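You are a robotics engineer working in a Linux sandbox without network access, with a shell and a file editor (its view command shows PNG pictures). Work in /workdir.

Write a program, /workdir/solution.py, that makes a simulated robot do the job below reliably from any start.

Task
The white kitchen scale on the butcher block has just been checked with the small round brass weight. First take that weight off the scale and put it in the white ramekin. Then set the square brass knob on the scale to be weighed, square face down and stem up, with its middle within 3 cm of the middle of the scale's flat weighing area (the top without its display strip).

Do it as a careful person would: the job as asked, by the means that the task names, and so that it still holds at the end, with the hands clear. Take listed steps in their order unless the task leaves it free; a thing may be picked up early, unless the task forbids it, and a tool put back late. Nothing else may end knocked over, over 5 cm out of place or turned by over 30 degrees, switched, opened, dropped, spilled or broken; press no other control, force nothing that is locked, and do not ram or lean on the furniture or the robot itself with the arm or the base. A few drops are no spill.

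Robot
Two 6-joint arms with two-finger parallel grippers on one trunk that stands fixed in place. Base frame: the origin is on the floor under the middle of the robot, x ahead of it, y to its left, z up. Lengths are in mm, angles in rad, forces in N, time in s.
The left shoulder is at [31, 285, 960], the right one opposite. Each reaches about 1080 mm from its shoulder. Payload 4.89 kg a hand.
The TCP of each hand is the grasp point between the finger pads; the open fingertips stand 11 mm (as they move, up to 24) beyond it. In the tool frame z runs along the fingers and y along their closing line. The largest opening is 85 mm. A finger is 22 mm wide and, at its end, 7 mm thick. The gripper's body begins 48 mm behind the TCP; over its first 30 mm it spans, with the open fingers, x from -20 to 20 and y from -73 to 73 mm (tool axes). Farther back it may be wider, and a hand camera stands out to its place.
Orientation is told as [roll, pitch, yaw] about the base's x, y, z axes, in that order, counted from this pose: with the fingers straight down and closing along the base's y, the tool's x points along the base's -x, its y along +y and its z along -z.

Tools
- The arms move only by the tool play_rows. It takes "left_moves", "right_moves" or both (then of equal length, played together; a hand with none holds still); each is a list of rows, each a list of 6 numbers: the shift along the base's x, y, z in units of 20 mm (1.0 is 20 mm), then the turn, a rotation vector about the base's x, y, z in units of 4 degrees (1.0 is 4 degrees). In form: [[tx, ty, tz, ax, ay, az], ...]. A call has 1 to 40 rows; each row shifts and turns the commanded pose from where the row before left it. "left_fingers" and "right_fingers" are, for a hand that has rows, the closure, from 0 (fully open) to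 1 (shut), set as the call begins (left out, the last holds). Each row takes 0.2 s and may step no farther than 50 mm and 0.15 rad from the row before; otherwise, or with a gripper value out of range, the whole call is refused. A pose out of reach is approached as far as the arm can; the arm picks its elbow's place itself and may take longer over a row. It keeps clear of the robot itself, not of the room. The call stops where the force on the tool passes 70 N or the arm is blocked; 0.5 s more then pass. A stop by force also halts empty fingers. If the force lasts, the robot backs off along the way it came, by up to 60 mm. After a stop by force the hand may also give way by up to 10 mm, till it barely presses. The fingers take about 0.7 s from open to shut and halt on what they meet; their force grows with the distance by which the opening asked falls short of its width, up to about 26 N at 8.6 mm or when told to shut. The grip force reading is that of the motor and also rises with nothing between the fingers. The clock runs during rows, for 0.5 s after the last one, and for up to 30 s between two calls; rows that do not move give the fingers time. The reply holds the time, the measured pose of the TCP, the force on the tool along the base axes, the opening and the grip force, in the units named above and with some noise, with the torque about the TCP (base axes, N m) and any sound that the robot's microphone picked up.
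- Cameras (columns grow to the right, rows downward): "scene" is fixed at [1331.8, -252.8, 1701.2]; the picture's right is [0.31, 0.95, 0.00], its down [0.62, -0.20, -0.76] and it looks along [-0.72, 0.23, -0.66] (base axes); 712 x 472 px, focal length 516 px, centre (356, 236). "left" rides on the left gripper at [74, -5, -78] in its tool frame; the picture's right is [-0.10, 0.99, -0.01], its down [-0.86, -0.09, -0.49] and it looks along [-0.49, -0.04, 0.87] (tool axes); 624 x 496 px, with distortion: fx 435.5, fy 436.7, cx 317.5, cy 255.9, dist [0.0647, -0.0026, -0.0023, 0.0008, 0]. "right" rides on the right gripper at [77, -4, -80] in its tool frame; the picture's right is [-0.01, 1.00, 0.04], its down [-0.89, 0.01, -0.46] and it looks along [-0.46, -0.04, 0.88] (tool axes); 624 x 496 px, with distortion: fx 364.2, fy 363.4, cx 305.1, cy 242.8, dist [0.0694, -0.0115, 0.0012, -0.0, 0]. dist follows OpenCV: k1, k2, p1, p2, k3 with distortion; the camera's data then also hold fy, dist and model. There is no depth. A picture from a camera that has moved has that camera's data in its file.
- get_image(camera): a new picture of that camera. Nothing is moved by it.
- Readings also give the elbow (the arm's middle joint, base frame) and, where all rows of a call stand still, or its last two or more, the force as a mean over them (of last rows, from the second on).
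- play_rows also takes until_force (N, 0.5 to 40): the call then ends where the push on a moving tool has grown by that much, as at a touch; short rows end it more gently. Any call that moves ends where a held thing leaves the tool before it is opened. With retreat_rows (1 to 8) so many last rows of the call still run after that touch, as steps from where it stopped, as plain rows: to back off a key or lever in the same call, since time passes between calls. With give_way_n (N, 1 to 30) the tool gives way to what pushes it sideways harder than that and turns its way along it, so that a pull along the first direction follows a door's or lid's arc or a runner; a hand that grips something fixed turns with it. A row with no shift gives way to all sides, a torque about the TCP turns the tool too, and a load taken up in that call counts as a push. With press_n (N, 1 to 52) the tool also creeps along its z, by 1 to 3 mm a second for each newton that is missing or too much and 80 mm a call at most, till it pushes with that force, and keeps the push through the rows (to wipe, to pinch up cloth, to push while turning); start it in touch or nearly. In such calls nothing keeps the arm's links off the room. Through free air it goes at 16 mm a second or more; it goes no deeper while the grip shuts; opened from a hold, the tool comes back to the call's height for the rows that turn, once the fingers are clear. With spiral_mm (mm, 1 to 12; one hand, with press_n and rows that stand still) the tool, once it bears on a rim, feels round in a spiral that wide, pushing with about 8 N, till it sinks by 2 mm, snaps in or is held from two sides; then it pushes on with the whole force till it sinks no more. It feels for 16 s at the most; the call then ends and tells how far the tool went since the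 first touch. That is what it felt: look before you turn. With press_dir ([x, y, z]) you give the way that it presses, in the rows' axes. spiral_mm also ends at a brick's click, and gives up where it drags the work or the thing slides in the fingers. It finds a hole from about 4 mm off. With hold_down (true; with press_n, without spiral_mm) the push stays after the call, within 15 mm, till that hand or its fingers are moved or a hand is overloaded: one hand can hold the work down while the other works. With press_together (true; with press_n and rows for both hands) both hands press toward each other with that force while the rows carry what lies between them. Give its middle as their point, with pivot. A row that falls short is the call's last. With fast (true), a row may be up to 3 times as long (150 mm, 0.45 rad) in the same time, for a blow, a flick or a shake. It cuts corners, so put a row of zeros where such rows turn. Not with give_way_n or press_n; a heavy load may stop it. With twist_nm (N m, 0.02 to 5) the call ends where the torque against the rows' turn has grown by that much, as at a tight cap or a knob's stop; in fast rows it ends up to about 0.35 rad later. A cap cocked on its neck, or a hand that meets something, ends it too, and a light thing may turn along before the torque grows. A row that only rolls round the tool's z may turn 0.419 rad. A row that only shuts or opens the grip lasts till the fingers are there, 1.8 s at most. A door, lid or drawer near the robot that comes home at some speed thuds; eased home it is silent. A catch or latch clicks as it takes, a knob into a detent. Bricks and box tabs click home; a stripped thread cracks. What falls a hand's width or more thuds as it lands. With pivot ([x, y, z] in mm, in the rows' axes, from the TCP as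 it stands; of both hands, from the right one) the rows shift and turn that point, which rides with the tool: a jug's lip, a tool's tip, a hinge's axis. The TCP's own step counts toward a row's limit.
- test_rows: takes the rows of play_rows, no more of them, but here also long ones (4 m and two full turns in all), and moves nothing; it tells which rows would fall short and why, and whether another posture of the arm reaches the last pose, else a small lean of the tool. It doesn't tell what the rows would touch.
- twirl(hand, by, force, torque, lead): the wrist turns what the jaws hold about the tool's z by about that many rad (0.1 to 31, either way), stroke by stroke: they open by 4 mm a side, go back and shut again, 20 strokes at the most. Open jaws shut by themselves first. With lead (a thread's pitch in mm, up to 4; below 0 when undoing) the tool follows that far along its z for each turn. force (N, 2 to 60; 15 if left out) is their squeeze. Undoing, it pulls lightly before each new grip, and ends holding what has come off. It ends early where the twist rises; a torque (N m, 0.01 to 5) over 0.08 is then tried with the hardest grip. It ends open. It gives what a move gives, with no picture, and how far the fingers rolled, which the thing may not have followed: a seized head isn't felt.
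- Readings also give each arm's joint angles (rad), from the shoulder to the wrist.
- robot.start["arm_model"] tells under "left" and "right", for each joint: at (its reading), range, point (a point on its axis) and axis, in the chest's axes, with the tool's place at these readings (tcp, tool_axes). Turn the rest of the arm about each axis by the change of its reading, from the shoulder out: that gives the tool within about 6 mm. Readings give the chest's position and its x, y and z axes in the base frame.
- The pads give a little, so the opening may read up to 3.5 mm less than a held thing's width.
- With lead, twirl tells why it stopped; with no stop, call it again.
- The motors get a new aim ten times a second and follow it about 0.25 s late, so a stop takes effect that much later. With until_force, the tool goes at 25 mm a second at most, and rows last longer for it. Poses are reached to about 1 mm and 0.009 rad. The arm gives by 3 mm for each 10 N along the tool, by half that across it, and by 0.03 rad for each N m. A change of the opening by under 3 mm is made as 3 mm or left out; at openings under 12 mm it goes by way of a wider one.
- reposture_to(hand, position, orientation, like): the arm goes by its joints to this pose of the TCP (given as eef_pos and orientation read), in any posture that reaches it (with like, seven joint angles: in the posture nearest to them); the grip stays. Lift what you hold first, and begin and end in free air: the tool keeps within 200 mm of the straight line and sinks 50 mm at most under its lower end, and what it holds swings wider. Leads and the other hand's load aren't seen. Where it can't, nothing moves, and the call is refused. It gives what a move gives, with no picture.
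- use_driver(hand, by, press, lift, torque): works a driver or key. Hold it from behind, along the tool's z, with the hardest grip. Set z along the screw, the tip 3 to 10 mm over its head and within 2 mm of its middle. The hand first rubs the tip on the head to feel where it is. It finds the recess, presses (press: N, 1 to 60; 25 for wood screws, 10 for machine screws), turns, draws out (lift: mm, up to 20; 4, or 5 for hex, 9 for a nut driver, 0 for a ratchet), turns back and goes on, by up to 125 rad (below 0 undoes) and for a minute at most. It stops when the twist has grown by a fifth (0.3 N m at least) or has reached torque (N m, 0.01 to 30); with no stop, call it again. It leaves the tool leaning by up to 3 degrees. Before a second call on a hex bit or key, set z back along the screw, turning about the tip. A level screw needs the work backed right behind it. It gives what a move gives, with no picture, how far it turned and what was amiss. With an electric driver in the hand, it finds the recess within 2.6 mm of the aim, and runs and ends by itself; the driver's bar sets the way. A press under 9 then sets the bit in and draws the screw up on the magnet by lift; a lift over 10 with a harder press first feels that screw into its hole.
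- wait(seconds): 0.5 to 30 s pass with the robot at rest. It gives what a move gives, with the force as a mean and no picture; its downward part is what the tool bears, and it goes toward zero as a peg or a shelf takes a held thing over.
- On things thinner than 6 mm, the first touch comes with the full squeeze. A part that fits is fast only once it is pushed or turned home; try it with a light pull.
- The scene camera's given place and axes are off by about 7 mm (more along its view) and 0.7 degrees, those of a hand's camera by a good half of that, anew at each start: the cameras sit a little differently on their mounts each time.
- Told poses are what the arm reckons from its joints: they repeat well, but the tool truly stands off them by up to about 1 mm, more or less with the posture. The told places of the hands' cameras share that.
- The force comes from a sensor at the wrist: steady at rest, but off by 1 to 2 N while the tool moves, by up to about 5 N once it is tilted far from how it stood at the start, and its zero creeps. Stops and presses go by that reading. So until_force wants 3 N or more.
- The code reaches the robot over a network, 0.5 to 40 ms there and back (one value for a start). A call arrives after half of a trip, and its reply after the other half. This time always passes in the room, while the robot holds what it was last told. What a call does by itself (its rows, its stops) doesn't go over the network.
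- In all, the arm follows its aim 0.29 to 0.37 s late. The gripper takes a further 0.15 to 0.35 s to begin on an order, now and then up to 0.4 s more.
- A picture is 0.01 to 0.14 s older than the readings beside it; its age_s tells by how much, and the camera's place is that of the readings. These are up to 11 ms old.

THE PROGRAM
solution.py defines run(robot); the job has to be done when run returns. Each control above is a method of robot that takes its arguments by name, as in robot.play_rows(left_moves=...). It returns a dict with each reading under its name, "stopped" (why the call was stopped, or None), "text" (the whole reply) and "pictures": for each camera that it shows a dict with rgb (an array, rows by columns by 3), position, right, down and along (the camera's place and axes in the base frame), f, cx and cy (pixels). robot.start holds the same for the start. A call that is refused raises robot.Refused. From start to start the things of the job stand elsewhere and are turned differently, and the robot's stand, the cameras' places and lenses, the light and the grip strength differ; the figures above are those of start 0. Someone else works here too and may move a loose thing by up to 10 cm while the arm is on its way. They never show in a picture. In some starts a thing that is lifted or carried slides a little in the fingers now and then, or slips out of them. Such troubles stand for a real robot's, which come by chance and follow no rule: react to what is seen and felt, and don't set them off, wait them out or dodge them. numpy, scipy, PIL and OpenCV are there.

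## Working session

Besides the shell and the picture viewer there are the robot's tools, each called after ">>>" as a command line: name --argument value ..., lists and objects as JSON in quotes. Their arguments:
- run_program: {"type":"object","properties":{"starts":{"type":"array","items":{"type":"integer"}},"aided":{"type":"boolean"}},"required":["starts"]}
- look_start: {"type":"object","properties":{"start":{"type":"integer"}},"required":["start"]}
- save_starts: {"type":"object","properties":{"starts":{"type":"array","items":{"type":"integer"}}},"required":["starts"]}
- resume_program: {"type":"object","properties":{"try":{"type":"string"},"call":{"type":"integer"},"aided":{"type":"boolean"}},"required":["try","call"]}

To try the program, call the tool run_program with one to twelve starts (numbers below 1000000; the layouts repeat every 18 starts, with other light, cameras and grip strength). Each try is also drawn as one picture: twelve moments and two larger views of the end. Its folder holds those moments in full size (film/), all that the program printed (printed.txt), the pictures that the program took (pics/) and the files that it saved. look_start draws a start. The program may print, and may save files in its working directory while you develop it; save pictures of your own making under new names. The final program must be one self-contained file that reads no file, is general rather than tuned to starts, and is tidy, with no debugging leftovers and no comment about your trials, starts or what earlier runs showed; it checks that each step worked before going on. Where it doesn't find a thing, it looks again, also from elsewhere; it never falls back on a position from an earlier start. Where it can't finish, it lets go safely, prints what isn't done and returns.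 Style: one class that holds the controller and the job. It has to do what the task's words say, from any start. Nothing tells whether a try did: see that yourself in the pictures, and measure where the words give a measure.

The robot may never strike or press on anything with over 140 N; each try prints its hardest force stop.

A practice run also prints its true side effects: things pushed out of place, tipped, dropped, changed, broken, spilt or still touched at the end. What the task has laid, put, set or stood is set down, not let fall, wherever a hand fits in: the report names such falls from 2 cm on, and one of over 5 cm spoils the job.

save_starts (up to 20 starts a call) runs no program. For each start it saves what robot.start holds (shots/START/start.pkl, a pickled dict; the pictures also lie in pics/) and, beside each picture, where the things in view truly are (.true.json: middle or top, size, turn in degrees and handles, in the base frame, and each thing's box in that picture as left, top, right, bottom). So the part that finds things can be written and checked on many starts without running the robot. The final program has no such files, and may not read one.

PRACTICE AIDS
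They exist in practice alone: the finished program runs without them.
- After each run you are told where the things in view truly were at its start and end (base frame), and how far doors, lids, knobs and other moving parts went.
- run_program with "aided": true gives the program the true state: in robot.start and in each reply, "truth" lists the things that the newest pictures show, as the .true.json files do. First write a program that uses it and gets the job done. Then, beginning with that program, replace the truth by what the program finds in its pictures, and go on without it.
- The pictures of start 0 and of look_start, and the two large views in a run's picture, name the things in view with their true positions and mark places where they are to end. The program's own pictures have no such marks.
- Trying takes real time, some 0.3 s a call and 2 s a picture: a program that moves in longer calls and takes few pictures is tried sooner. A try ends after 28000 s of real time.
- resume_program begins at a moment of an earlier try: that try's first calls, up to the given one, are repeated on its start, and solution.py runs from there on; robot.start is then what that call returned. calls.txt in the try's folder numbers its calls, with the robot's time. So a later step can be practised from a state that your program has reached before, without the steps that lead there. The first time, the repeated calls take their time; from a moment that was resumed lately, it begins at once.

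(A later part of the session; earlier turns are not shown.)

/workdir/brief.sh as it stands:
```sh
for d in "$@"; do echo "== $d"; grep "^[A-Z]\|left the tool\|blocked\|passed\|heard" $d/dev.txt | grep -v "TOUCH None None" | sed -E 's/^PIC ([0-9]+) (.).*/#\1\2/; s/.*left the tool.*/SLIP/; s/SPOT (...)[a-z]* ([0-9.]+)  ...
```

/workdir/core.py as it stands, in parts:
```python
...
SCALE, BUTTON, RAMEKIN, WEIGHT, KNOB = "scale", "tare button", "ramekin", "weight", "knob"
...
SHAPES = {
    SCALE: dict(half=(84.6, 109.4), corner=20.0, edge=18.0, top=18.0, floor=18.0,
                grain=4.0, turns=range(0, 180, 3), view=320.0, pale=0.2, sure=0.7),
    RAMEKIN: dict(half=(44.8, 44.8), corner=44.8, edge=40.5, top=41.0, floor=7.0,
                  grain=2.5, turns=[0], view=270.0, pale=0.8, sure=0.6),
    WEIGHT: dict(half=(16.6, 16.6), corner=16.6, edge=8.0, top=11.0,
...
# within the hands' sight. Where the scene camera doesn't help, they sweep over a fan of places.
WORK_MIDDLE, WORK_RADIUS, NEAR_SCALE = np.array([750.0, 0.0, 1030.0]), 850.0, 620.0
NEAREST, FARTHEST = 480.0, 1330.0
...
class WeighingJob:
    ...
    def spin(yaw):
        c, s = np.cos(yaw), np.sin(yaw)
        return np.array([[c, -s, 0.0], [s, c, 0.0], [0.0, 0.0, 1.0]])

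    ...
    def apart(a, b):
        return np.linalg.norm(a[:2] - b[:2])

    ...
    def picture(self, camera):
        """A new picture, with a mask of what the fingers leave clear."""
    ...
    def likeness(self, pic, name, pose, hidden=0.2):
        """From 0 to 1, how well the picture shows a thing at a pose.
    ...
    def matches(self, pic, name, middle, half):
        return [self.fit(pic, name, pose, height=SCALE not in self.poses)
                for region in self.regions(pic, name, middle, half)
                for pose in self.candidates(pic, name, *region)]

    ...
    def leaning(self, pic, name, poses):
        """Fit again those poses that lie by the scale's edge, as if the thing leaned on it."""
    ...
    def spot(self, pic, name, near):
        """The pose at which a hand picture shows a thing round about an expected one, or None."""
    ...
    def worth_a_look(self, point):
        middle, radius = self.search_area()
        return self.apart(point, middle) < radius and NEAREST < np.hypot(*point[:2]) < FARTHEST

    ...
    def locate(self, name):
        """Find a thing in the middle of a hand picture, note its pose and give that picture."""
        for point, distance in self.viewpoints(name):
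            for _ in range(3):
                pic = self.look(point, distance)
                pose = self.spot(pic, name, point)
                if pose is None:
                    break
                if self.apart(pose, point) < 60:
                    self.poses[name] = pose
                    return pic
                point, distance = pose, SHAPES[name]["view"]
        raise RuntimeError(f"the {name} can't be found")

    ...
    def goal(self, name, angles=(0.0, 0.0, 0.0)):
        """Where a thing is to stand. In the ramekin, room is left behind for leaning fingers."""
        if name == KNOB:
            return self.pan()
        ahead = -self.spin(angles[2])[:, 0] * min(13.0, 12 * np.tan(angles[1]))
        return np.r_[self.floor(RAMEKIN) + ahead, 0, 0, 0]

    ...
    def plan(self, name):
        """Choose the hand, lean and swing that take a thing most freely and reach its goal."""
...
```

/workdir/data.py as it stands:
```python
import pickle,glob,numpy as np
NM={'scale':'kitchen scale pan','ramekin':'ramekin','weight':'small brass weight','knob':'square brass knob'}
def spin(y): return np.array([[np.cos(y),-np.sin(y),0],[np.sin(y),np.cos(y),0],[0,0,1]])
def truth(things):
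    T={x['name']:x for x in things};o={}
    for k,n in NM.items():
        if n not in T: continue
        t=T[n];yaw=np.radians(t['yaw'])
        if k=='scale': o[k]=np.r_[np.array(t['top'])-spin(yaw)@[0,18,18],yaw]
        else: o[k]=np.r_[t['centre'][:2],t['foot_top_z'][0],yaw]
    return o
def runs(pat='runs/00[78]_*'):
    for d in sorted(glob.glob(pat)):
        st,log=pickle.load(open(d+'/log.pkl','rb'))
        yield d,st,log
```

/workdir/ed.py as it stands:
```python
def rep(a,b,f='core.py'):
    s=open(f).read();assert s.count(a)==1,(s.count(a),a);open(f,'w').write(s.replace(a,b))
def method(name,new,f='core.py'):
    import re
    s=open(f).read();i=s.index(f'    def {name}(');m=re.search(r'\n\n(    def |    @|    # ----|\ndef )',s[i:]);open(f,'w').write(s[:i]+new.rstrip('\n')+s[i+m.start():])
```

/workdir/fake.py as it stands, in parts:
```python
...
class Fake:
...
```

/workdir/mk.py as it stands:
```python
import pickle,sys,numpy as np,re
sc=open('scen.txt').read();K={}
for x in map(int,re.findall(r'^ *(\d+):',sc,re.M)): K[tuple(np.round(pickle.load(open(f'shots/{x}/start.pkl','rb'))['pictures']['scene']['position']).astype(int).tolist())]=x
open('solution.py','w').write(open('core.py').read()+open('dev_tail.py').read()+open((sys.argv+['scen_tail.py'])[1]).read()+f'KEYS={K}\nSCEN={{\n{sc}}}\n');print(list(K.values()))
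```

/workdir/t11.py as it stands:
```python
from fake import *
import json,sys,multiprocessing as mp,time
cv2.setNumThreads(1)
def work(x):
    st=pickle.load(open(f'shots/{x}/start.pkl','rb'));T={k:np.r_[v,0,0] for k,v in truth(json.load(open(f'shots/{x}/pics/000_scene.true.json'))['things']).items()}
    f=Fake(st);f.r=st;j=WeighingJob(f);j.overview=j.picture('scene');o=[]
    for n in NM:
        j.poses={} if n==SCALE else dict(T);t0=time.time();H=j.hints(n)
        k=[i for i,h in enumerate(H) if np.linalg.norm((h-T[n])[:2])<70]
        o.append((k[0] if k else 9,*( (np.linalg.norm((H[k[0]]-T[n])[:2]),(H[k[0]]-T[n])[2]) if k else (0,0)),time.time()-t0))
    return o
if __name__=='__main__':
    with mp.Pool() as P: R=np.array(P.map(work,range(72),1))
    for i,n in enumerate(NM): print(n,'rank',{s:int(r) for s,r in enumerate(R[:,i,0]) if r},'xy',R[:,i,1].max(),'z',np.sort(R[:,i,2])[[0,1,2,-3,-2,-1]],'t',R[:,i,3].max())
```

```bash
cd /workdir && cat > t13.py <<'EOF'
from fake import *
import glob
for d in sorted(glob.glob('runs/015_*')+glob.glob('runs/010_*')):
    st,log=pickle.load(open(d+'/log.pkl','rb'));f=Fake(st);j=WeighingJob(f);r=log[1];f.r=r;j.state=r['state'];cam=list(r['pictures'])[0];pic=j.picture(cam)
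    if 'spots' not in r: continue
    n,near,_,p=r['spots'][0];o=[]
    for dz in (-70,-55,-40,40,55,70,85):
        q=j.spot(pic,SCALE,np.r_[near[:2],p[2]+dz,0,0,0]);o.append(None if q is None else round(float(np.linalg.norm((q-p)[:3])),1))
    print(d,o)
EOF
python t13.py
cat > scen.txt <<'EOF'
14: {'blind':1},
28: {'blind':1},
EOF
python mk.py
```

```text
runs/010_start72 [0.0, 0.1, 0.0, 0.0, 0.0, None, None]
runs/010_start77 [0.1, 0.0, 0.0, 0.0, 12.8, None, None]
runs/010_start78 [0.0, 0.0, 0.0, 0.0, 0.1, None, None]
runs/010_start85 [0.0, 0.0, 0.0, 0.0, None, None, None]
runs/015_start100 [0.0, 0.0, 0.0, 0.0, 4.1, None, None]
runs/015_start101 [0.1, 0.0, 0.1, 0.1, 3.0, None, None]
runs/015_start102 [0.0, 0.0, 0.0, 0.0, 0.0, None, None]
runs/015_start103 [0.0, 0.0, 0.0, 0.0, None, None, None]
runs/015_start104 [0.0, 0.0, 0.0, 0.0, None, None, None]
runs/015_start121 [None, 0.0, 0.0, 0.0, None, None, None]
[14, 28]
```

```bash
cd /workdir && python - <<'EOF'
from ed import *
rep('''                if self.apart(pose, point) < 60:
''','''                if self.apart(pose, point) < 60 and abs(pose[2] - point[2]) < 25:
''')
EOF
python mk.py
```

```text
[14, 28]
```

>>> run_program --starts '[14,28]'

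```text
start 14: the program ran to its end; ended at 183 s after 93 calls; force stops 0; side effects: none; picture: runs/018_start14/film.png
truly, at the start (base frame, mm): small brass weight middle [890.0, 47.0, 1057.0], turned 16.0 degrees; ramekin middle [946.0, 327.0, 1054.0], turned -98.0 degrees; square brass knob middle [678.0, -362.0, 1048.0], turned -2.0 degrees; kitchen scale pan top [895.0, -6.0, 1052.0], turned 84.0 degrees
truly, at the end (base frame, mm): small brass weight middle [950.0, 324.0, 1046.0], turned 35.0 degrees; ramekin middle [946.0, 326.0, 1054.0], turned -98.0 degrees; square brass knob middle [895.0, -5.0, 1066.0], turned 14.0 degrees; kitchen scale pan top [895.0, -6.0, 1052.0], turned 84.0 degrees
truly, parts that move: right front burner knob turns from 0 (shut) to 160 (open) degrees: -0 at the start, -0 to -0 on the way, -0 at the end; kitchen scale tare button slides from 0 (shut) to 2 (open) mm: -0 at the start, -0 to -0 on the way, -0 at the end; microwave door turns from 0 (shut) to 88 (open) degrees: 0 at the start, 0 to 0 on the way, 0 at the end
The knob slipped from the fingers.
Done: the weight is in the ramekin and the knob stands on the scale.

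start 28: the program ran to its end; ended at 105 s after 58 calls; force stops 0; side effects: none; picture: runs/018_start28/film.png
truly, at the start (base frame, mm): small brass weight middle [808.0, -212.0, 1056.0], turned 84.0 degrees; ramekin middle [636.0, -145.0, 1053.0], turned -108.0 degrees; square brass knob middle [983.0, -471.0, 1047.0], turned -35.0 degrees; kitchen scale pan top [853.0, -260.0, 1050.0], turned 86.0 degrees
truly, at the end (base frame, mm): small brass weight middle [636.0, -144.0, 1045.0], turned 93.0 degrees; ramekin middle [636.0, -145.0, 1053.0], turned -108.0 degrees; square brass knob middle [852.0, -260.0, 1065.0], turned -20.0 degrees; kitchen scale pan top [853.0, -260.0, 1050.0], turned 86.0 degrees; microwave time dial middle [576.0, -392.0, 874.0], turned to -0.0 degrees (shut 0.0, open 240.0); right front burner knob middle [593.0, 446.0, 878.0], turned to -0.0 degrees (shut 0.0, open 160.0)
truly, parts that move: right front burner knob turns from 0 (shut) to 160 (open) degrees: -0 at the start, -0 to -0 on the way, -0 at the end; microwave time dial turns from 0 (shut) to 240 (open) degrees: -0 at the start, -0 to -0 on the way, -0 at the end; kitchen scale tare button slides from 0 (shut) to 2 (open) mm: -0 at the start, -0 to -0 on the way, -0 at the end; microwave door turns from 0 (shut) to 88 (open) degrees: 0 at the start, 0 to 0 on the way, 0 at the end; microwave stop button slides from 0 (shut) to 2 (open) mm: -0 at the start, -0 to -0 on the way, -0 at the end; microwave start button slides from 0 (shut) to 2 (open) mm: -0 at the start, -0 to -0 on the way, -0 at the end
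Done: the weight is in the ramekin and the knob stands on the scale.
```

>>> save_starts --starts '[1022,32,1040,1058,1076,1094,20003,20004,20005,20006,20007,20008,20009,20010,20011,20012,20013,20014,20015,20016]'

```text
shots/1022: start.pkl, pics/000_scene.true.json, pics/000_right.true.json, pics/000_left.true.json
shots/32: start.pkl, pics/000_scene.true.json, pics/000_right.true.json, pics/000_left.true.json
shots/1040: start.pkl, pics/000_scene.true.json, pics/000_right.true.json, pics/000_left.true.json
shots/1058: start.pkl, pics/000_scene.true.json, pics/000_right.true.json, pics/000_left.true.json
shots/1076: start.pkl, pics/000_scene.true.json, pics/000_right.true.json, pics/000_left.true.json
shots/1094: start.pkl, pics/000_scene.true.json, pics/000_right.true.json, pics/000_left.true.json
shots/20003: start.pkl, pics/000_scene.true.json, pics/000_right.true.json, pics/000_left.true.json
shots/20004: start.pkl, pics/000_scene.true.json, pics/000_right.true.json, pics/000_left.true.json
shots/20005: start.pkl, pics/000_scene.true.json, pics/000_right.true.json, pics/000_left.true.json
shots/20006: start.pkl, pics/000_scene.true.json, pics/000_right.true.json, pics/000_left.true.json
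shots/20007: start.pkl, pics/000_scene.true.json, pics/000_right.true.json, pics/000_left.true.json
shots/20008: start.pkl, pics/000_scene.true.json, pics/000_right.true.json, pics/000_left.true.json
shots/20009: start.pkl, pics/000_scene.true.json, pics/000_right.true.json, pics/000_left.true.json
shots/20010: start.pkl, pics/000_scene.true.json, pics/000_right.true.json, pics/000_left.true.json
shots/20011: start.pkl, pics/000_scene.true.json, pics/000_right.true.json, pics/000_left.true.json
shots/20012: start.pkl, pics/000_scene.true.json, pics/000_right.true.json, pics/000_left.true.json
shots/20013: start.pkl, pics/000_scene.true.json, pics/000_right.true.json, pics/000_left.true.json
shots/20014: start.pkl, pics/000_scene.true.json, pics/000_right.true.json, pics/000_left.true.json
shots/20015: start.pkl, pics/000_scene.true.json, pics/000_right.true.json, pics/000_left.true.json
shots/20016: start.pkl, pics/000_scene.true.json, pics/000_right.true.json, pics/000_left.true.json
```

```bash
cd /workdir && cp core.py solution.py; cat > stands.py <<'EOF'
from data import *
import json,glob,os,collections
L=collections.defaultdict(lambda:collections.defaultdict(list))
for d in glob.glob('shots/*'):
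    x=int(os.path.basename(d));T=truth(json.load(open(d+'/pics/000_scene.true.json'))['things'])
    L[x%18][' '.join(f'{k[:3]}({int(round(v[0],-1))},{int(round(v[1],-1))})' for k,v in sorted(T.items()) if k in('scale',))+f' n={len(T)}'].append(x)
for l in sorted(L): print(l,{k:(len(v) if len(v)>2 else v) for k,v in L[l].items()})
EOF
python stands.py; cat t12.py
```

```text
0 {'sca(960,-90) n=4': 5}
1 {'sca(890,70) n=4': 4}
2 {'sca(840,-90) n=4': 4}
3 {'sca(860,20) n=4': 4}
4 {'sca(770,-70) n=4': 4}
5 {'sca(920,-70) n=4': 5}
6 {'sca(930,210) n=4': 4, 'sca(810,-510) n=4': [6]}
7 {'sca(810,30) n=4': 5}
8 {'sca(840,60) n=4': 5}
9 {'sca(840,280) n=4': 5}
10 {'sca(870,-260) n=4': 5}
11 {'sca(870,-200) n=4': 5}
12 {'sca(790,-10) n=4': 5}
13 {'sca(870,-50) n=4': 5}
14 {'sca(910,-10) n=4': 8, 'sca(650,640) n=4': [1022, 20012]}
15 {'sca(910,120) n=4': 5}
16 {'sca(890,-30) n=4': 5}
17 {'sca(890,-110) n=4': 5}
from fake import *
import json,collections,time,os
C=collections.Counter();P=collections.defaultdict(list)
for x in sorted(map(int,os.listdir('shots'))):
    st=pickle.load(open(f'shots/{x}/start.pkl','rb'));T={k:np.r_[v,0,0] for k,v in truth(json.load(open(f'shots/{x}/pics/000_scene.true.json'))['things']).items()}
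    if len(T)<4: print(x,'only',list(T));continue
    j=WeighingJob(Fake(st))
    for k in T:P[k].append(T[k][:3])
    for n in(WEIGHT,KNOB):
        for k,d in enumerate([(0,0),(100,0),(70,70),(70,-70),(-70,-70),(-70,70)]):
            j.poses=dict(T);j.poses[n]=T[n]+np.r_[d,0,0,0,0]
            if n==WEIGHT and j.outside(SCALE,T[SCALE],j.poses[n])>-5:continue
            try:
                h,w,l,s=j.plan(n);a=j.stance(h,j.poses[n],l,s);c=j.crowding(n,j.grip_point(n,j.poses[n],a),a)
                C[n,k>0,w,l//10*10]+=1
                if k==0 and (c>0 or s!=170):print(x,n,h,w,l,s,round(c,1))
            except RuntimeError as e: print(x,n,d,'FAIL',j.poses[n][:2],j.goal(n)[:2])
print(sorted(C.items()))
for k,v in P.items():print(k,np.min(v,0),np.max(v,0))
```

```bash
cd /workdir && cat > t14.py <<'EOF'
from fake import *
import json
for x in range(18,36):
  st=pickle.load(open(f'shots/{x}/start.pkl','rb'));T0={k:np.r_[v,0,0] for k,v in truth(json.load(open(f'shots/{x}/pics/000_scene.true.json'))['things']).items()}
  j=WeighingJob(Fake(st))
  for rot in(-45,45):
    a=np.radians(rot);T={k:np.r_[j.spin(a)@v[:3],v[3]+a,0,0] for k,v in T0.items()};o=[]
    j.poses={}
    if not j.worth_a_look(T[SCALE]):o.append('SCALE OUTSIDE')
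    j.poses=dict(T)
    o+=[k+' OUTSIDE' for k in T if not j.worth_a_look(T[k])]
    for n in(WEIGHT,KNOB):
        try: o.append((n[0],T[n][:2].round().astype(int).tolist(),*j.plan(n)))
        except RuntimeError: o.append((n,'FAIL',T[n][:2],j.goal(n)[:2]))
    print(x%18,rot,*o)
EOF
python t14.py | tr -d "'"
```

```text
0 -45 (w, [660, -695], right, 1, 0, 170) (k, [436, -628], right, 1, 0, 170)
0 45 (w, [695, 660], left, 1, 0, 170) (k, [628, 436], left, 1, 0, 170)
1 -45 (w, [697, -506], right, 1, 0, 170) (k, [552, -893], right, 1, 0, 170)
1 45 (w, [506, 697], left, 1, 0, 170) (k, [893, 552], left, 1, 5, 170)
2 -45 (w, [544, -594], right, 1, 0, 170) (k, [198, -751], right, 1, 0, 170)
2 45 (w, [594, 544], left, 1, 0, 170) (k, [751, 198], left, 1, 0, 170)
3 -45 (w, [552, -565], right, 1, 5, 170) (k, [349, -715], right, 1, 0, 170)
3 45 (w, [565, 552], left, 1, 0, 170) (k, [715, 349], left, 1, 0, 170)
4 -45 (w, [424, -542], right, 1, 0, 170) (k, [185, -776], right, 1, 0, 170)
4 45 (w, [542, 424], left, 1, 0, 170) (k, [776, 185], left, 1, 0, 170)
5 -45 (w, [601, -648], right, 1, 0, 170) (k, [501, -846], right, 1, 0, 170)
5 45 (w, [648, 601], left, 1, 0, 170) (k, [846, 501], left, 1, 0, 170)
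6 -45 (w, [763, -513], right, 1, 0, 170) (k, [617, -684], right, 1, 0, 170)
6 45 (w, [513, 763], left, 1, 0, 170) (k, [684, 617], left, 1, 0, 170)
7 -45 (w, [602, -633], right, 1, 0, 170) (k, [528, -799], right, 1, 0, 170)
7 45 (w, [633, 602], left, 1, 0, 170) (k, [799, 528], left, 1, 0, 170)
8 -45 (w, [623, -482], right, 1, 5, 170) (k, [376, -704], right, 1, 0, 170)
8 45 (w, [482, 623], left, 1, 0, 170) (k, [704, 376], left, 1, 0, 170)
9 -45 (w, [825, -367], right, 1, 10, 170) (k, [571, -286], right, 1, 0, 170)
9 45 SCALE OUTSIDE (w, [367, 825], left, 1, 0, 170) (k, [286, 571], left, 1, 0, 170)
10 -45 SCALE OUTSIDE (w, [421, -721], right, 1, 0, 170) (k, [362, -1028], right, 1, 0, 170)
10 45 (w, [721, 421], left, 1, 0, 170) (k, [1028, 362], left, 1, 30, 170)
11 -45 (w, [512, -703], right, 1, 0, 170) (k, [191, -704], right, 1, 0, 170)
11 45 (w, [703, 512], left, 1, 0, 170) (k, [704, 191], left, 1, 0, 170)
12 -45 (w, [588, -506], right, 1, 0, 170) (k, [426, -692], right, 1, 0, 170)
12 45 (w, [506, 588], left, 1, 0, 170) (k, [692, 426], left, 1, 0, 170)
13 -45 (w, [663, -678], right, -1, 0, -130) (k, [467, -719], right, 1, 0, 170)
13 45 (w, [678, 663], left, 1, 0, 170) (k, [719, 467], left, 1, 0, 170)
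14 -45 (w, [663, -596], right, 1, 5, 170) (k, [223, -735], right, 1, 0, 170)
14 45 (w, [596, 663], left, 1, 0, 170) (k, [735, 223], left, 1, 0, 170)
15 -45 (w, [633, -542], right, 1, 0, 170) (k, [528, -617], right, 1, 0, 170)
15 45 (w, [542, 633], left, 1, 0, 170) (k, [617, 528], left, 1, 0, 170)
16 -45 (w, [544, -622], right, 1, 0, 170) (k, [290, -854], right, 1, 0, 170)
16 45 (w, [622, 544], left, 1, 0, 170) (k, [854, 290], left, 1, 0, 170)
17 -45 (w, [573, -651], right, 1, 0, 170) (k, [392, -733], right, 1, 0, 170)
17 45 (w, [651, 573], left, 1, 0, 170) (k, [733, 392], left, 1, 0, 170)
```

>>> save_starts --starts '[30000,30001,30002,30003,30004,30005,30006,30007,30008,30009,30010,30011,30012,30013,30014,30015,30016,30017,30018,30019]'

```text
shots/30000: start.pkl, pics/000_scene.true.json, pics/000_right.true.json, pics/000_left.true.json
shots/30001: start.pkl, pics/000_scene.true.json, pics/000_right.true.json, pics/000_left.true.json
shots/30002: start.pkl, pics/000_scene.true.json, pics/000_right.true.json, pics/000_left.true.json
shots/30003: start.pkl, pics/000_scene.true.json, pics/000_right.true.json, pics/000_left.true.json
shots/30004: start.pkl, pics/000_scene.true.json, pics/000_right.true.json, pics/000_left.true.json
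shots/30005: start.pkl, pics/000_scene.true.json, pics/000_right.true.json, pics/000_left.true.json
shots/30006: start.pkl, pics/000_scene.true.json, pics/000_right.true.json, pics/000_left.true.json
shots/30007: start.pkl, pics/000_scene.true.json, pics/000_right.true.json, pics/000_left.true.json
shots/30008: start.pkl, pics/000_scene.true.json, pics/000_right.true.json, pics/000_left.true.json
shots/30009: start.pkl, pics/000_scene.true.json, pics/000_right.true.json, pics/000_left.true.json
shots/30010: start.pkl, pics/000_scene.true.json, pics/000_right.true.json, pics/000_left.true.json
shots/30011: start.pkl, pics/000_scene.true.json, pics/000_right.true.json, pics/000_left.true.json
shots/30012: start.pkl, pics/000_scene.true.json, pics/000_right.true.json, pics/000_left.true.json
shots/30013: start.pkl, pics/000_scene.true.json, pics/000_right.true.json, pics/000_left.true.json
shots/30014: start.pkl, pics/000_scene.true.json, pics/000_right.true.json, pics/000_left.true.json
shots/30015: start.pkl, pics/000_scene.true.json, pics/000_right.true.json, pics/000_left.true.json
shots/30016: start.pkl, pics/000_scene.true.json, pics/000_right.true.json, pics/000_left.true.json
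shots/30017: start.pkl, pics/000_scene.true.json, pics/000_right.true.json, pics/000_left.true.json
shots/30018: start.pkl, pics/000_scene.true.json, pics/000_right.true.json, pics/000_left.true.json
shots/30019: start.pkl, pics/000_scene.true.json, pics/000_right.true.json, pics/000_left.true.json
```

>>> save_starts --starts '[30020,30021,30022,30023,30024,30025,30026,30027,30028,30029,30030,30031,30032,30033,30034,30035,30036,30037,30038,30039]'

```text
shots/30020: start.pkl, pics/000_scene.true.json, pics/000_right.true.json, pics/000_left.true.json
shots/30021: start.pkl, pics/000_scene.true.json, pics/000_right.true.json, pics/000_left.true.json
shots/30022: start.pkl, pics/000_scene.true.json, pics/000_right.true.json, pics/000_left.true.json
shots/30023: start.pkl, pics/000_scene.true.json, pics/000_right.true.json, pics/000_left.true.json
shots/30024: start.pkl, pics/000_scene.true.json, pics/000_right.true.json, pics/000_left.true.json
shots/30025: start.pkl, pics/000_scene.true.json, pics/000_right.true.json, pics/000_left.true.json
shots/30026: start.pkl, pics/000_scene.true.json, pics/000_right.true.json, pics/000_left.true.json
shots/30027: start.pkl, pics/000_scene.true.json, pics/000_right.true.json, pics/000_left.true.json
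shots/30028: start.pkl, pics/000_scene.true.json, pics/000_right.true.json, pics/000_left.true.json
shots/30029: start.pkl, pics/000_scene.true.json, pics/000_right.true.json, pics/000_left.true.json
shots/30030: start.pkl, pics/000_scene.true.json, pics/000_right.true.json, pics/000_left.true.json
shots/30031: start.pkl, pics/000_scene.true.json, pics/000_right.true.json, pics/000_left.true.json
shots/30032: start.pkl, pics/000_scene.true.json, pics/000_right.true.json, pics/000_left.true.json
shots/30033: start.pkl, pics/000_scene.true.json, pics/000_right.true.json, pics/000_left.true.json
shots/30034: start.pkl, pics/000_scene.true.json, pics/000_right.true.json, pics/000_left.true.json
shots/30035: start.pkl, pics/000_scene.true.json, pics/000_right.true.json, pics/000_left.true.json
shots/30036: start.pkl, pics/000_scene.true.json, pics/000_right.true.json, pics/000_left.true.json
shots/30037: start.pkl, pics/000_scene.true.json, pics/000_right.true.json, pics/000_left.true.json
shots/30038: start.pkl, pics/000_scene.true.json, pics/000_right.true.json, pics/000_left.true.json
shots/30039: start.pkl, pics/000_scene.true.json, pics/000_right.true.json, pics/000_left.true.json
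```

>>> save_starts --starts '[30040,30041,30042,30043,30044,30045,30046,30047,30048,30049,30050,30051,30052,30053,30054,30055,30056,30057,30058,30059]'

```text
shots/30040: start.pkl, pics/000_scene.true.json, pics/000_right.true.json, pics/000_left.true.json
shots/30041: start.pkl, pics/000_scene.true.json, pics/000_right.true.json, pics/000_left.true.json
shots/30042: start.pkl, pics/000_scene.true.json, pics/000_right.true.json, pics/000_left.true.json
shots/30043: start.pkl, pics/000_scene.true.json, pics/000_right.true.json, pics/000_left.true.json
shots/30044: start.pkl, pics/000_scene.true.json, pics/000_right.true.json, pics/000_left.true.json
shots/30045: start.pkl, pics/000_scene.true.json, pics/000_right.true.json, pics/000_left.true.json
shots/30046: start.pkl, pics/000_scene.true.json, pics/000_right.true.json, pics/000_left.true.json
shots/30047: start.pkl, pics/000_scene.true.json, pics/000_right.true.json, pics/000_left.true.json
shots/30048: start.pkl, pics/000_scene.true.json, pics/000_right.true.json, pics/000_left.true.json
shots/30049: start.pkl, pics/000_scene.true.json, pics/000_right.true.json, pics/000_left.true.json
shots/30050: start.pkl, pics/000_scene.true.json, pics/000_right.true.json, pics/000_left.true.json
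shots/30051: start.pkl, pics/000_scene.true.json, pics/000_right.true.json, pics/000_left.true.json
shots/30052: start.pkl, pics/000_scene.true.json, pics/000_right.true.json, pics/000_left.true.json
shots/30053: start.pkl, pics/000_scene.true.json, pics/000_right.true.json, pics/000_left.true.json
shots/30054: start.pkl, pics/000_scene.true.json, pics/000_right.true.json, pics/000_left.true.json
shots/30055: start.pkl, pics/000_scene.true.json, pics/000_right.true.json, pics/000_left.true.json
shots/30056: start.pkl, pics/000_scene.true.json, pics/000_right.true.json, pics/000_left.true.json
shots/30057: start.pkl, pics/000_scene.true.json, pics/000_right.true.json, pics/000_left.true.json
shots/30058: start.pkl, pics/000_scene.true.json, pics/000_right.true.json, pics/000_left.true.json
shots/30059: start.pkl, pics/000_scene.true.json, pics/000_right.true.json, pics/000_left.true.json
```

```bash
cd /workdir && sed -i 's/1030.0\]), 850.0, 620.0/1030.0]), 920.0, 620.0/' core.py && python stands.py | grep '\['; sed -e 's/range(72)/XS/; s/{s:int(r)/{XS[s]:int(r)/; s/^def work/import os\nXS=[x for x in sorted(map(int,os.listdir("shots"))) if x>71 or x in (6,45,47)]\ndef work/' t11.py > t11b.py; (time python t11b.py) > t11b.out 2>&1 &
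sleep 560; cat /workdir/t11b.out
```

```text
6 {'sca(930,210) n=4': 7, 'sca(810,-510) n=4': [6]}
14 {'sca(910,-10) n=4': 12, 'sca(650,640) n=4': [1022, 20012]}
15 {'sca(910,120) n=4': 8, 'sca(730,-560) n=4': [30039]}
scale rank {45: 1, 47: 1} xy 26.71927833952036 z [-22.19 -14.66 -10.8   25.22  28.57  28.98] t 9.060622930526733
ramekin rank {} xy 37.91085815697831 z [0. 0. 0. 0. 0. 0.] t 0.11365652084350586
weight rank {30020: 1} xy 56.17795578153262 z [-18. -18. -18.   0.   0.   0.] t 0.4052119255065918
knob rank {1076: 1} xy 40.61863031453957 z [ 0.  0.  0.  0. 18. 18.] t 1.6568520069122314

real	7m17.900s
user	13m47.911s
sys	0m31.914s
```

```bash
cd /workdir && cat core.py dev_tail.py > solution.py
```

```text
(no output)
```

>>> run_program --starts '[30039,20012,6,45,47,1076]'

```text
start 30039: the program ran to its end; ended at 100 s after 51 calls; force stops 0; side effects: none; picture: runs/023_start30039/film.png
truly, at the start (base frame, mm): small brass weight middle [633.0, -543.0, 1062.0], turned -68.0 degrees; ramekin middle [879.0, -459.0, 1059.0], turned 13.0 degrees; square brass knob middle [528.0, -618.0, 1053.0], turned 29.0 degrees; kitchen scale pan top [715.0, -551.0, 1057.0], turned 51.0 degrees
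truly, at the end (base frame, mm): small brass weight middle [880.0, -458.0, 1051.0], turned -59.0 degrees; ramekin middle [879.0, -459.0, 1059.0], turned 13.0 degrees; square brass knob middle [716.0, -551.0, 1071.0], turned 39.0 degrees; kitchen scale pan top [715.0, -551.0, 1057.0], turned 51.0 degrees; microwave door middle [364.0, -534.0, 872.0], turned to 0.0 degrees (shut 0.0, open 88.0); kitchen scale middle [729.0, -562.0, 1048.0], turned 51.0 degrees
truly, parts that move: microwave door turns from 0 (shut) to 88 (open) degrees: 0 at the start, 0 to 0 on the way, 0 at the end; kitchen scale tare button slides from 0 (shut) to 2 (open) mm: -0 at the start, -0 to -0 on the way, -0 at the end; right front burner knob turns from 0 (shut) to 160 (open) degrees: -0 at the start, -0 to -0 on the way, -0 at the end
Done: the weight is in the ramekin and the knob stands on the scale.

start 20012: the program ran to its end; ended at 122 s after 61 calls; force stops 0; side effects: none; picture: runs/023_start20012/film.png
truly, at the start (base frame, mm): small brass weight middle [596.0, 663.0, 1057.0], turned 61.0 degrees; ramekin middle [438.0, 900.0, 1054.0], turned -53.0 degrees; square brass knob middle [735.0, 223.0, 1048.0], turned 43.0 degrees; kitchen scale pan top [637.0, 628.0, 1052.0], turned 129.0 degrees
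truly, at the end (base frame, mm): small brass weight middle [439.0, 901.0, 1046.0], turned 98.0 degrees; ramekin middle [438.0, 900.0, 1054.0], turned -53.0 degrees; square brass knob middle [637.0, 629.0, 1066.0], turned 85.0 degrees; kitchen scale pan top [637.0, 628.0, 1052.0], turned 129.0 degrees; kitchen scale middle [651.0, 639.0, 1043.0], turned 129.0 degrees; microwave door middle [496.0, 406.0, 867.0], turned to 0.0 degrees (shut 0.0, open 88.0)
truly, parts that move: microwave door turns from 0 (shut) to 88 (open) degrees: 0 at the start, 0 to 0 on the way, 0 at the end; kitchen scale tare button slides from 0 (shut) to 2 (open) mm: -0 at the start, -0 to -0 on the way, -0 at the end; microwave time dial turns from 0 (shut) to 240 (open) degrees: -0 at the start, -0 to -0 on the way, -0 at the end; microwave start button slides from 0 (shut) to 2 (open) mm: -0 at the start, -0 to -0 on the way, -0 at the end; microwave stop button slides from 0 (shut) to 2 (open) mm: -0 at the start, -0 to -0 on the way, -0 at the end
Done: the weight is in the ramekin and the knob stands on the scale.

start 6: the program ran to its end; ended at 99 s after 49 calls; force stops 0; side effects: none; picture: runs/023_start6/film.png
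truly, at the start (base frame, mm): small brass weight middle [763.0, -513.0, 1061.0], turned -151.0 degrees; ramekin middle [853.0, -266.0, 1058.0], turned 124.0 degrees; square brass knob middle [617.0, -684.0, 1052.0], turned -85.0 degrees; kitchen scale pan top [798.0, -497.0, 1056.0], turned 36.0 degrees
truly, at the end (base frame, mm): small brass weight middle [854.0, -265.0, 1050.0], turned -129.0 degrees; ramekin middle [853.0, -266.0, 1058.0], turned 124.0 degrees; square brass knob middle [798.0, -496.0, 1070.0], turned -69.0 degrees; kitchen scale pan top [798.0, -497.0, 1056.0], turned 36.0 degrees; microwave door middle [439.0, -536.0, 871.0], turned to 0.0 degrees (shut 0.0, open 88.0); hex nut middle [685.0, -669.0, 1041.0], turned -53.0 degrees
truly, parts that move: microwave door turns from 0 (shut) to 88 (open) degrees: 0 at the start, 0 to 0 on the way, 0 at the end; kitchen scale tare button slides from 0 (shut) to 2 (open) mm: -0 at the start, -0 to -0 on the way, -0 at the end; right front burner knob turns from 0 (shut) to 160 (open) degrees: -0 at the start, -0 to -0 on the way, -0 at the end; right rear burner knob turns from 0 (shut) to 160 (open) degrees: -0 at the start, -0 to -0 on the way, -0 at the end; middle burner knob turns from 0 (shut) to 160 (open) degrees: -0 at the start, -0 to -0 on the way, -0 at the end
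Done: the weight is in the ramekin and the knob stands on the scale.

start 45: the program ran to its end; ended at 121 s after 62 calls; force stops 0; side effects: none; picture: runs/023_start45/film.png
truly, at the start (base frame, mm): small brass weight middle [843.0, 324.0, 1048.0], turned 160.0 degrees; ramekin middle [831.0, 456.0, 1045.0], turned 147.0 degrees; square brass knob middle [606.0, 201.0, 1039.0], turned 153.0 degrees; kitchen scale pan top [824.0, 287.0, 1042.0], turned 79.0 degrees
truly, at the end (base frame, mm): small brass weight middle [831.0, 456.0, 1037.0], turned 170.0 degrees; ramekin middle [831.0, 456.0, 1045.0], turned 147.0 degrees; square brass knob middle [825.0, 287.0, 1057.0], turned 167.0 degrees; kitchen scale pan top [824.0, 287.0, 1042.0], turned 79.0 degrees
truly, parts that move: kitchen scale tare button slides from 0 (shut) to 2 (open) mm: -0 at the start, -0 to -0 on the way, -0 at the end; microwave door turns from 0 (shut) to 88 (open) degrees: 0 at the start, 0 to 0 on the way, 0 at the end; microwave time dial turns from 0 (shut) to 240 (open) degrees: -0 at the start, -0 to -0 on the way, -0 at the end
The knob slipped from the fingers.
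Done: the weight is in the ramekin and the knob stands on the scale.

start 47: the program ran to its end; ended at 110 s after 54 calls; force stops 0; side effects: none; picture: runs/023_start47/film.png
truly, at the start (base frame, mm): small brass weight middle [859.0, -135.0, 1058.0], turned -4.0 degrees; ramekin middle [642.0, -13.0, 1055.0], turned 14.0 degrees; square brass knob middle [633.0, -363.0, 1049.0], turned -120.0 degrees; kitchen scale pan top [850.0, -202.0, 1053.0], turned 86.0 degrees; microwave time dial middle [575.0, -332.0, 877.0], turned to -0.0 degrees (shut 0.0, open 240.0)
truly, at the end (base frame, mm): small brass weight middle [641.0, -11.0, 1047.0], turned 12.0 degrees; ramekin middle [642.0, -13.0, 1055.0], turned 14.0 degrees; square brass knob middle [849.0, -200.0, 1067.0], turned -110.0 degrees; kitchen scale pan top [850.0, -202.0, 1053.0], turned 86.0 degrees; microwave time dial middle [575.0, -332.0, 877.0], turned to -0.0 degrees (shut 0.0, open 240.0)
truly, parts that move: microwave time dial turns from 0 (shut) to 240 (open) degrees: -0 at the start, -0 to -0 on the way, -0 at the end; right front burner knob turns from 0 (shut) to 160 (open) degrees: -0 at the start, -0 to -0 on the way, -0 at the end; oven dial turns from 0 (shut) to 210 (open) degrees: -0 at the start, -0 to -0 on the way, -0 at the end; left rear burner knob turns from 0 (shut) to 160 (open) degrees: -0 at the start, -0 to -0 on the way, -0 at the end; left front burner knob turns from 0 (shut) to 160 (open) degrees: -0 at the start, -0 to -0 on the way, -0 at the end; middle burner knob turns from 0 (shut) to 160 (open) degrees: -0 at the start, -0 to -0 on the way, -0 at the end; kitchen scale tare button slides from 0 (shut) to 2 (open) mm: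 -0 at the start, -0 to -0 on the way, -0 at the end
Done: the weight is in the ramekin and the knob stands on the scale.

start 1076: the program ran to its end; ended at 147 s after 71 calls; force stops 0; side effects: none; picture: runs/023_start1076/film.png
truly, at the start (base frame, mm): small brass weight middle [890.0, 47.0, 1058.0], turned 16.0 degrees; ramekin middle [946.0, 326.0, 1055.0], turned -98.0 degrees; square brass knob middle [677.0, -362.0, 1049.0], turned -2.0 degrees; kitchen scale pan top [895.0, -7.0, 1052.0], turned 84.0 degrees
truly, at the end (base frame, mm): small brass weight middle [953.0, 324.0, 1047.0], turned 40.0 degrees; ramekin middle [946.0, 326.0, 1055.0], turned -99.0 degrees; square brass knob middle [894.0, -6.0, 1067.0], turned 29.0 degrees; kitchen scale pan top [895.0, -7.0, 1052.0], turned 84.0 degrees; right front burner knob middle [558.0, 555.0, 880.0], turned to -0.0 degrees (shut 0.0, open 160.0)
truly, parts that move: right front burner knob turns from 0 (shut) to 160 (open) degrees: -0 at the start, -0 to -0 on the way, -0 at the end; kitchen scale tare button slides from 0 (shut) to 2 (open) mm: -0 at the start, -0 to -0 on the way, -0 at the end; microwave door turns from 0 (shut) to 88 (open) degrees: 0 at the start, 0 to 0 on the way, 0 at the end
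The knob slipped from the fingers.
Done: the weight is in the ramekin and the knob stands on the scale.
```

```bash
cd /workdir && cp core.py solution.py && bash brief.sh runs/019_*
```

```text
== runs/019_*
grep: runs/019_*/dev.txt: No such file or directory
```

```bash
cd /workdir && bash brief.sh runs/023_*
```

```text
== runs/023_start1076
#0s #1r sca 0.95(912,-6,1035) #2l ram 0.95(948,325,1035) wei - #3l wei 0.88(891,45,1053) (left, 1, 20, 170) #4l wei 0.85(874,-23,1053) (left, 1, 25, 170) #5l wei 0.81(874,-23,1053) T-3.0 #6l wei 0.74(874,-22,1053) PICKTrue #7l T2.2 #8l ram 0.96(947,325,1035) wei 0.95(954,323,1042) #9l sca 0.96(914,-10,1036) kno - #10l kno - #11r kno 0.89(677,-362,1036) #12r kno 0.92(677,-361,1036) (right, 1, 25, 170) #13r kno 0.90(678,-362,1036) #14r kno 0.56(678,-362,1036) PICKTrue SLIP #15r sca 0.93(912,-6,1035) kno - #16r kno 0.89(678,-362,1035) (right, 1, 25, 170) #17r kno 0.89(678,-363,1035) #18r kno - PICKTrue #19r T0.2 #20r sca 0.93(912,-6,1035) kno 0.89(894,-4,1053) #21l ram 0.96(947,325,1035) wei 0.96(954,323,1042) 
== runs/023_start20012
#0s #1l sca 0.97(652,641,1034) #2l ram 0.97(438,900,1034) wei - #3l wei 0.89(597,664,1052) (left, 1, 0, 170) #4l wei 0.83(596,662,1052) T-4.4 #5l wei 0.81(646,678,1052) PICKFalse #6l ram 0.97(438,900,1034) wei - #7l wei 0.68(646,679,1052) (left, 1, 0, 170) #8l wei 0.87(645,678,1052) T-4.4 #9l wei 0.75(646,678,1052) PICKTrue #10l T1.7 #11l ram 0.97(438,900,1034) wei 0.96(439,901,1041) #12l sca 0.96(652,641,1033) kno - #13l kno 0.88(735,223,1033) (left, 1, 0, 170) #14l kno 0.91(735,223,1033) #15l kno 0.59(735,222,1033) PICKTrue #16l T-0.2 #17l sca 0.96(652,641,1033) kno 0.85(638,630,1051) #18l ram 0.97(438,900,1033) wei 0.95(439,902,1040) 
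== runs/023_start30039
#0s #1r sca 0.95(730,-561,1040) #2r ram 0.97(879,-458,1040) wei - #3r wei 0.79(633,-543,1058) #4r wei 0.71(632,-542,1058) (right, 1, 5, 170) #5r wei 0.75(633,-544,1058) T-4.6 #6r wei 0.71(632,-543,1058) PICKTrue #7r T0.1 #8r ram 0.97(879,-458,1040) wei 0.95(880,-458,1047) #9r sca 0.94(730,-561,1039) kno - #10r kno 0.91(528,-617,1039) (right, 1, 0, 170) #11r kno 0.90(528,-617,1039) #12r kno 0.60(528,-617,1039) PICKTrue #13r T0.2 #14r sca 0.95(730,-561,1039) kno 0.89(717,-550,1057) #15r ram 0.97(879,-458,1039) wei 0.94(880,-458,1046) 
== runs/023_start45
#0s #1l sca - #2l sca 0.96(842,282,1025) #3l ram 0.97(831,454,1025) wei 0.72(845,321,1043) (left, 1, 0, 170) #4l wei 0.83(842,322,1043) T-3.7 #5l wei 0.80(841,322,1043) PICKTrue #6l T0.1 #7l ram 0.96(831,454,1025) wei 0.95(832,454,1032) #8l sca 0.96(842,281,1024) kno - #9l kno 0.93(605,199,1024) (left, 1, 0, 170) #10l kno 0.88(605,199,1024) #11l kno - PICKTrue SLIP #12l sca 0.96(842,282,1025) kno - #13l kno 0.93(606,199,1025) (left, 1, 0, 170) #14l kno 0.89(605,199,1025) #15l kno 0.58(605,198,1025) PICKTrue #16l T0.3 #17l sca 0.96(841,282,1024) kno 0.83(825,285,1042) #18l ram 0.96(831,454,1024) wei 0.96(832,455,1031) 
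== runs/023_start47
#0s #1l sca - #2r sca 0.95(867,-201,1034) #3r ram 0.97(640,-12,1034) wei - #4r wei 0.78(858,-133,1052) #5r wei 0.83(858,-134,1052) (right, 1, 10, 170) #6r wei 0.84(859,-135,1052) T-3.3 #7r wei 0.77(857,-135,1052) PICKTrue #8r T0.0 #9r ram 0.97(640,-12,1034) wei 0.96(639,-9,1041) #10r sca 0.97(866,-201,1033) kno - #11r kno 0.93(632,-362,1033) (right, 1, 5, 170) #12r kno 0.91(631,-362,1033) #13r kno 0.55(631,-362,1033) PICKTrue #14r T-0.1 #15r sca 0.97(866,-201,1033) kno 0.91(848,-198,1051) #16r ram 0.97(640,-12,1033) wei 0.96(640,-9,1040) 
== runs/023_start6
#0s #1r sca 0.97(807,-511,1037) #2r ram 0.96(852,-266,1037) wei - #3r wei 0.83(762,-513,1055) (right, 1, 0, 170) #4r wei 0.86(761,-513,1055) T-2.9 #5r wei 0.79(761,-513,1055) PICKTrue #6r T0.0 #7r ram 0.96(852,-266,1037) wei 0.95(854,-265,1044) #8r sca 0.96(808,-511,1037) kno - #9r kno 0.94(616,-684,1037) (right, 1, 0, 170) #10r kno 0.90(616,-684,1037) #11r kno 0.60(616,-684,1037) PICKTrue #12r T0.1 #13r sca 0.96(808,-511,1037) kno 0.89(797,-496,1055) #14r ram 0.97(852,-266,1037) wei 0.94(854,-266,1044) 
```

```bash
cd /workdir && cmp core.py solution.py; sed -n 55,72p solution.py; sed -n '/def search_area/,/def track/p' solution.py; sed -n '/# ---- The job/,$p' solution.py; awk 'length>100{print FNR": "length}' solution.py
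python - <<'EOF'
import ast,re
s=open('/workdir/solution.py').read();t=ast.parse(s)
for n in ast.walk(t):
    if isinstance(n,ast.FunctionDef) and len(re.findall(r'\b'+n.name+r'\b',s))<2: print('unused',n.name)
for n in set(re.findall(r'\b[A-Z][A-Z_]{2,}\b',s)):
    if len(re.findall(r'\b'+n+r'\b',s))<2: print('once',n)
EOF
```

```text
HOVER_HEIGHT = 84.0

# A hand's yaw from its arm's bearing, in degrees, either way round. These turn the camera
# outward, so that it is on top when the fingers lean out to reach far.
SWINGS = {1: range(170, 79, -15), -1: range(-145, -79, 15)}

# The scale is sought in the space before the robot and the other things round the scale, always
# within the hands' sight. Where the scene camera doesn't help, they sweep over a fan of places.
WORK_MIDDLE, WORK_RADIUS, NEAR_SCALE = np.array([750.0, 0.0, 1030.0]), 920.0, 620.0
NEAREST, FARTHEST = 480.0, 1330.0
SWEEP_RADII, SWEEP_BEARINGS = (690.0, 970.0), np.linspace(-1.35, 1.35, 11)

PLACE_TOLERANCE = 15.0
ATTEMPTS = 20


class WeighingJob:
    def __init__(self, robot):
    def search_area(self):
        if SCALE in self.poses:
            return self.poses[SCALE], NEAR_SCALE
        return WORK_MIDDLE, WORK_RADIUS

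    def worth_a_look(self, point):
        middle, radius = self.search_area()
        return self.apart(point, middle) < radius and NEAREST < np.hypot(*point[:2]) < FARTHEST

    def hints(self, name):
        """The few places where the scene camera's picture looks most like a thing."""
        poses = filter(self.worth_a_look, self.matches(self.overview, name, *self.search_area()))
        places = []
        for pose in sorted(poses, key=lambda pose: -self.likeness(self.overview, name, pose)):
            if all(self.apart(pose, place) > 80 for place in places):
                places.append(pose)
        return places[:3]

    def viewpoints(self, name):
        """Points to look at for a thing and distances to look from, the likeliest first."""
        view = SHAPES[name]["view"]
        if name in self.poses:
            yield self.poses[name], view
            yield self.poses[name], view + 110
        else:
            yield from ((place, view) for place in self.hints(name))
        self.survey()
        yield from ((place, view + 50) for place in self.hints(name))
        origin = self.poses.get(name, self.search_area()[0])
        fan = [np.r_[radius * self.spin(bearing)[:2, 0], origin[2], 0, 0, 0]
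               for radius in SWEEP_RADII for bearing in SWEEP_BEARINGS]
        fan.sort(key=lambda point: self.apart(point, origin))
        yield from ((point, view + 90) for point in fan if self.worth_a_look(point))

    def locate(self, name):
        """Find a thing in the middle of a hand picture, note its pose and give that picture."""
        for point, distance in self.viewpoints(name):
            for _ in range(3):
                pic = self.look(point, distance)
                pose = self.spot(pic, name, point)
                if pose is None:
                    break
                if self.apart(pose, point) < 60 and abs(pose[2] - point[2]) < 25:
                    self.poses[name] = pose
                    return pic
                point, distance = pose, SHAPES[name]["view"]
        raise RuntimeError(f"the {name} can't be found")

    def track(self, pic, name, near):
    # ---- The job ----

    def approach(self, name):
        """Hover before a thing until it shows where it was expected; give the hand's angles."""
        for _ in range(6):
            aim = self.poses[name]
            hand, way, lean, swing = self.plan(name)
            self.use(hand, way)
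            angles = self.stance(hand, aim, lean, swing)
            self.move(self.hover(self.grip_point(name, aim, angles), angles), angles,
                      opening=FULL_OPENING)
            if not self.track(self.picture(hand), name, aim):
                self.locate(name)
            elif np.linalg.norm((self.poses[name] - aim)[:3]) < 5:
                return angles
        return None

    def pick(self, name):
        """Take hold of a thing; tell whether it is between the fingers."""
        grip = GRIPS[name]
        angles = self.approach(name)
        if angles is None:
            return False
        aim = self.poses[name]
        tcp = self.grip_point(name, aim, angles)
        self.move(self.hover(tcp, angles), angles, opening=grip["gape"])
        touch = self.feel_down(tcp, angles, max(0.0, 9 - grip["tips"]))
        if touch is not None:
            growth = self.fingertip(grip["width"]) - self.fingertip(grip["gape"])
            self.move(self.here()[0] + (growth * np.cos(angles[1]) + 1.3) * UP, angles)
        self.track(self.picture(self.hand), name, aim)
        if self.apart(self.poses[name], aim) > 6:
            self.withdraw()
            return False
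        if touch is None or touch < SHAPES[name]["top"] - grip["tips"] - 7:
            self.move(self.here()[0], angles, opening=0.0)
            self.held, self.hang = name, self.here()[0][2] - aim[2]
        if not self.holding():
            self.failed_yaws.append(angles[2])
            self.withdraw(grip["gape"])
        return self.holding()

    def carry(self, tcp, angles):
        """Lift the held thing no higher than needed and take it over a point; tell if it held."""
        if not self.holding():
            return False
        start, facing = self.here()
        gap = self.outside(RAMEKIN, self.poses[RAMEKIN], np.linspace(start, tcp)).min()
        hurdle = SHAPES[RAMEKIN if gap < 45 else SCALE]["top"]
        level = self.block() + hurdle + GRIPS[self.held]["headroom"] + self.hang
        if not self.move(np.r_[start[:2], level], facing, step=10):
            self.move(np.r_[tcp[:2], level], angles, step=20)
        return self.holding()

    def set_down(self, name):
        """Carry the held thing to its goal, which may move, and down; tell whether it stands."""
        target = GRIPS[name]["target"]
        lean = np.degrees(self.here()[1][1])
        for _ in range(4):
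            angles = self.stance(self.hand, self.goal(name), lean, SWINGS[self.way][0])
            goal = self.goal(name, angles)
            tcp = np.r_[self.grip_point(name, goal, angles)[:2], goal[2] + self.hang]
            if not self.carry(tcp, angles):
                break
            pic = self.picture(self.hand)
            if self.likeness(pic, target, self.poses[target], hidden=0.55) > 0.5:
                touch = self.feel_down(tcp, angles, 8)
                return touch is not None and -4.5 < touch < 14
            if not self.track(pic, target, self.poses[target]):
                break
        return False

    def deliver(self, name):
        """Set the held thing down at its goal, or else put it back, and let go of it."""
        start, facing = self.here()
        if not self.set_down(name) and self.carry(start, facing):
            self.feel_down(start, facing, 8)
        self.poses[name] = np.r_[self.here()[0][:2], self.poses[name][2:]]
        if not self.holding():
            print(f"The {name} slipped from the fingers.")
        self.withdraw()

    def in_place(self, name):
        pose = self.poses[name]
        distance = self.apart(pose, self.goal(name))
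        if name == WEIGHT:
            return distance < SHAPES[RAMEKIN]["half"][0] - SHAPES[WEIGHT]["half"][0]
        return distance < PLACE_TOLERANCE and not pose[4:].any()

    def transfer(self, name):
        """Bring a thing to its goal, trying again until a picture shows it there."""
        self.failed_yaws = []
        for _ in range(ATTEMPTS):
            if not self.track(self.locate(GRIPS[name]["target"]), name, self.goal(name)):
                self.locate(name)
            if self.in_place(name):
                return
            if self.pick(name):
                self.deliver(name)
        raise RuntimeError(f"the {name} didn't come to its place in {ATTEMPTS} attempts")

    def let_go(self):
        """Set down whatever is still held, right where the hand is, and rise."""
        tcp, angles = self.here()
        if self.holding():
            self.feel_down(np.r_[tcp[:2], self.block() + self.hang], angles, 8)
        if SCALE in self.poses:
            self.withdraw()

    def run(self):
        undone = {WEIGHT, KNOB}
        try:
            self.use("right", self.way)
            self.survey()
            self.locate(SCALE)
            self.poses[WEIGHT] = self.pan()
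            # The weight comes up again at the end, to confirm that it has stayed in the ramekin.
            for name in (WEIGHT, KNOB, WEIGHT):
                undone.add(name)
                self.transfer(name)
                undone.remove(name)
            print("Done: the weight is in the ramekin and the knob stands on the scale.")
        except (RuntimeError, self.robot.Refused) as trouble:
            for name in undone:
                print(f"Not done: bringing the {name} to the {GRIPS[name]['target']} ({trouble}).")
            self.let_go()
        self.park()


def run(robot):
    WeighingJob(robot).run()
unused __init__
once BORDER_REPLICATE
once INTER_LINEAR
once BORDER_CONSTANT
```

```bash
cd /workdir && cat > t15.py <<'EOF'
from fake import *
import glob
R={WEIGHT:[[],[]],KNOB:[[],[]]}
for d in sorted(glob.glob('runs/01[0158]_*')+glob.glob('runs/023_*')):
    st,log=pickle.load(open(d+'/log.pkl','rb'));f=Fake(st);j=WeighingJob(f)
    for r in log:
        S=r.get('spots',[])
        if len(S)<2: continue
        n,near,poses,p=S[1];f.r=r;j.state=r['state'];pic=j.picture(list(r['pictures'])[0]);j.poses=dict(poses)
        near=np.r_[near[:3],0,0,0]
        P=j.matches(pic,n,near,pic['position'][2]-near[2]);P=[*filter(j.stands,P),*j.leaning(pic,n,[near,*P])]
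        sc=[j.likeness(pic,n,q)+.08*(j.apart(q,near)<5) for q in P if j.apart(q,near)<(29 if n==WEIGHT else 15)]
        there=p is not None and j.apart(p,near)<(29 if n==WEIGHT else 15)
        R[n][int(there)].append(max(sc,default=0))
for n in R: print(n,'sure',SHAPES[n]['sure'],'empty',len(R[n][0]),np.sort(R[n][0])[-6:],'there',len(R[n][1]),np.sort(R[n][1])[:4])
EOF
python t15.py
```

```text
weight sure 0.5 empty 23 [0.3  0.31 0.32 0.32 0.34 0.37] there 40 [0.86 0.87 0.88 0.91]
knob sure 0.62 empty 33 [0 0 0 0 0 0] there 20 [0.91 0.92 0.93 0.93]
```

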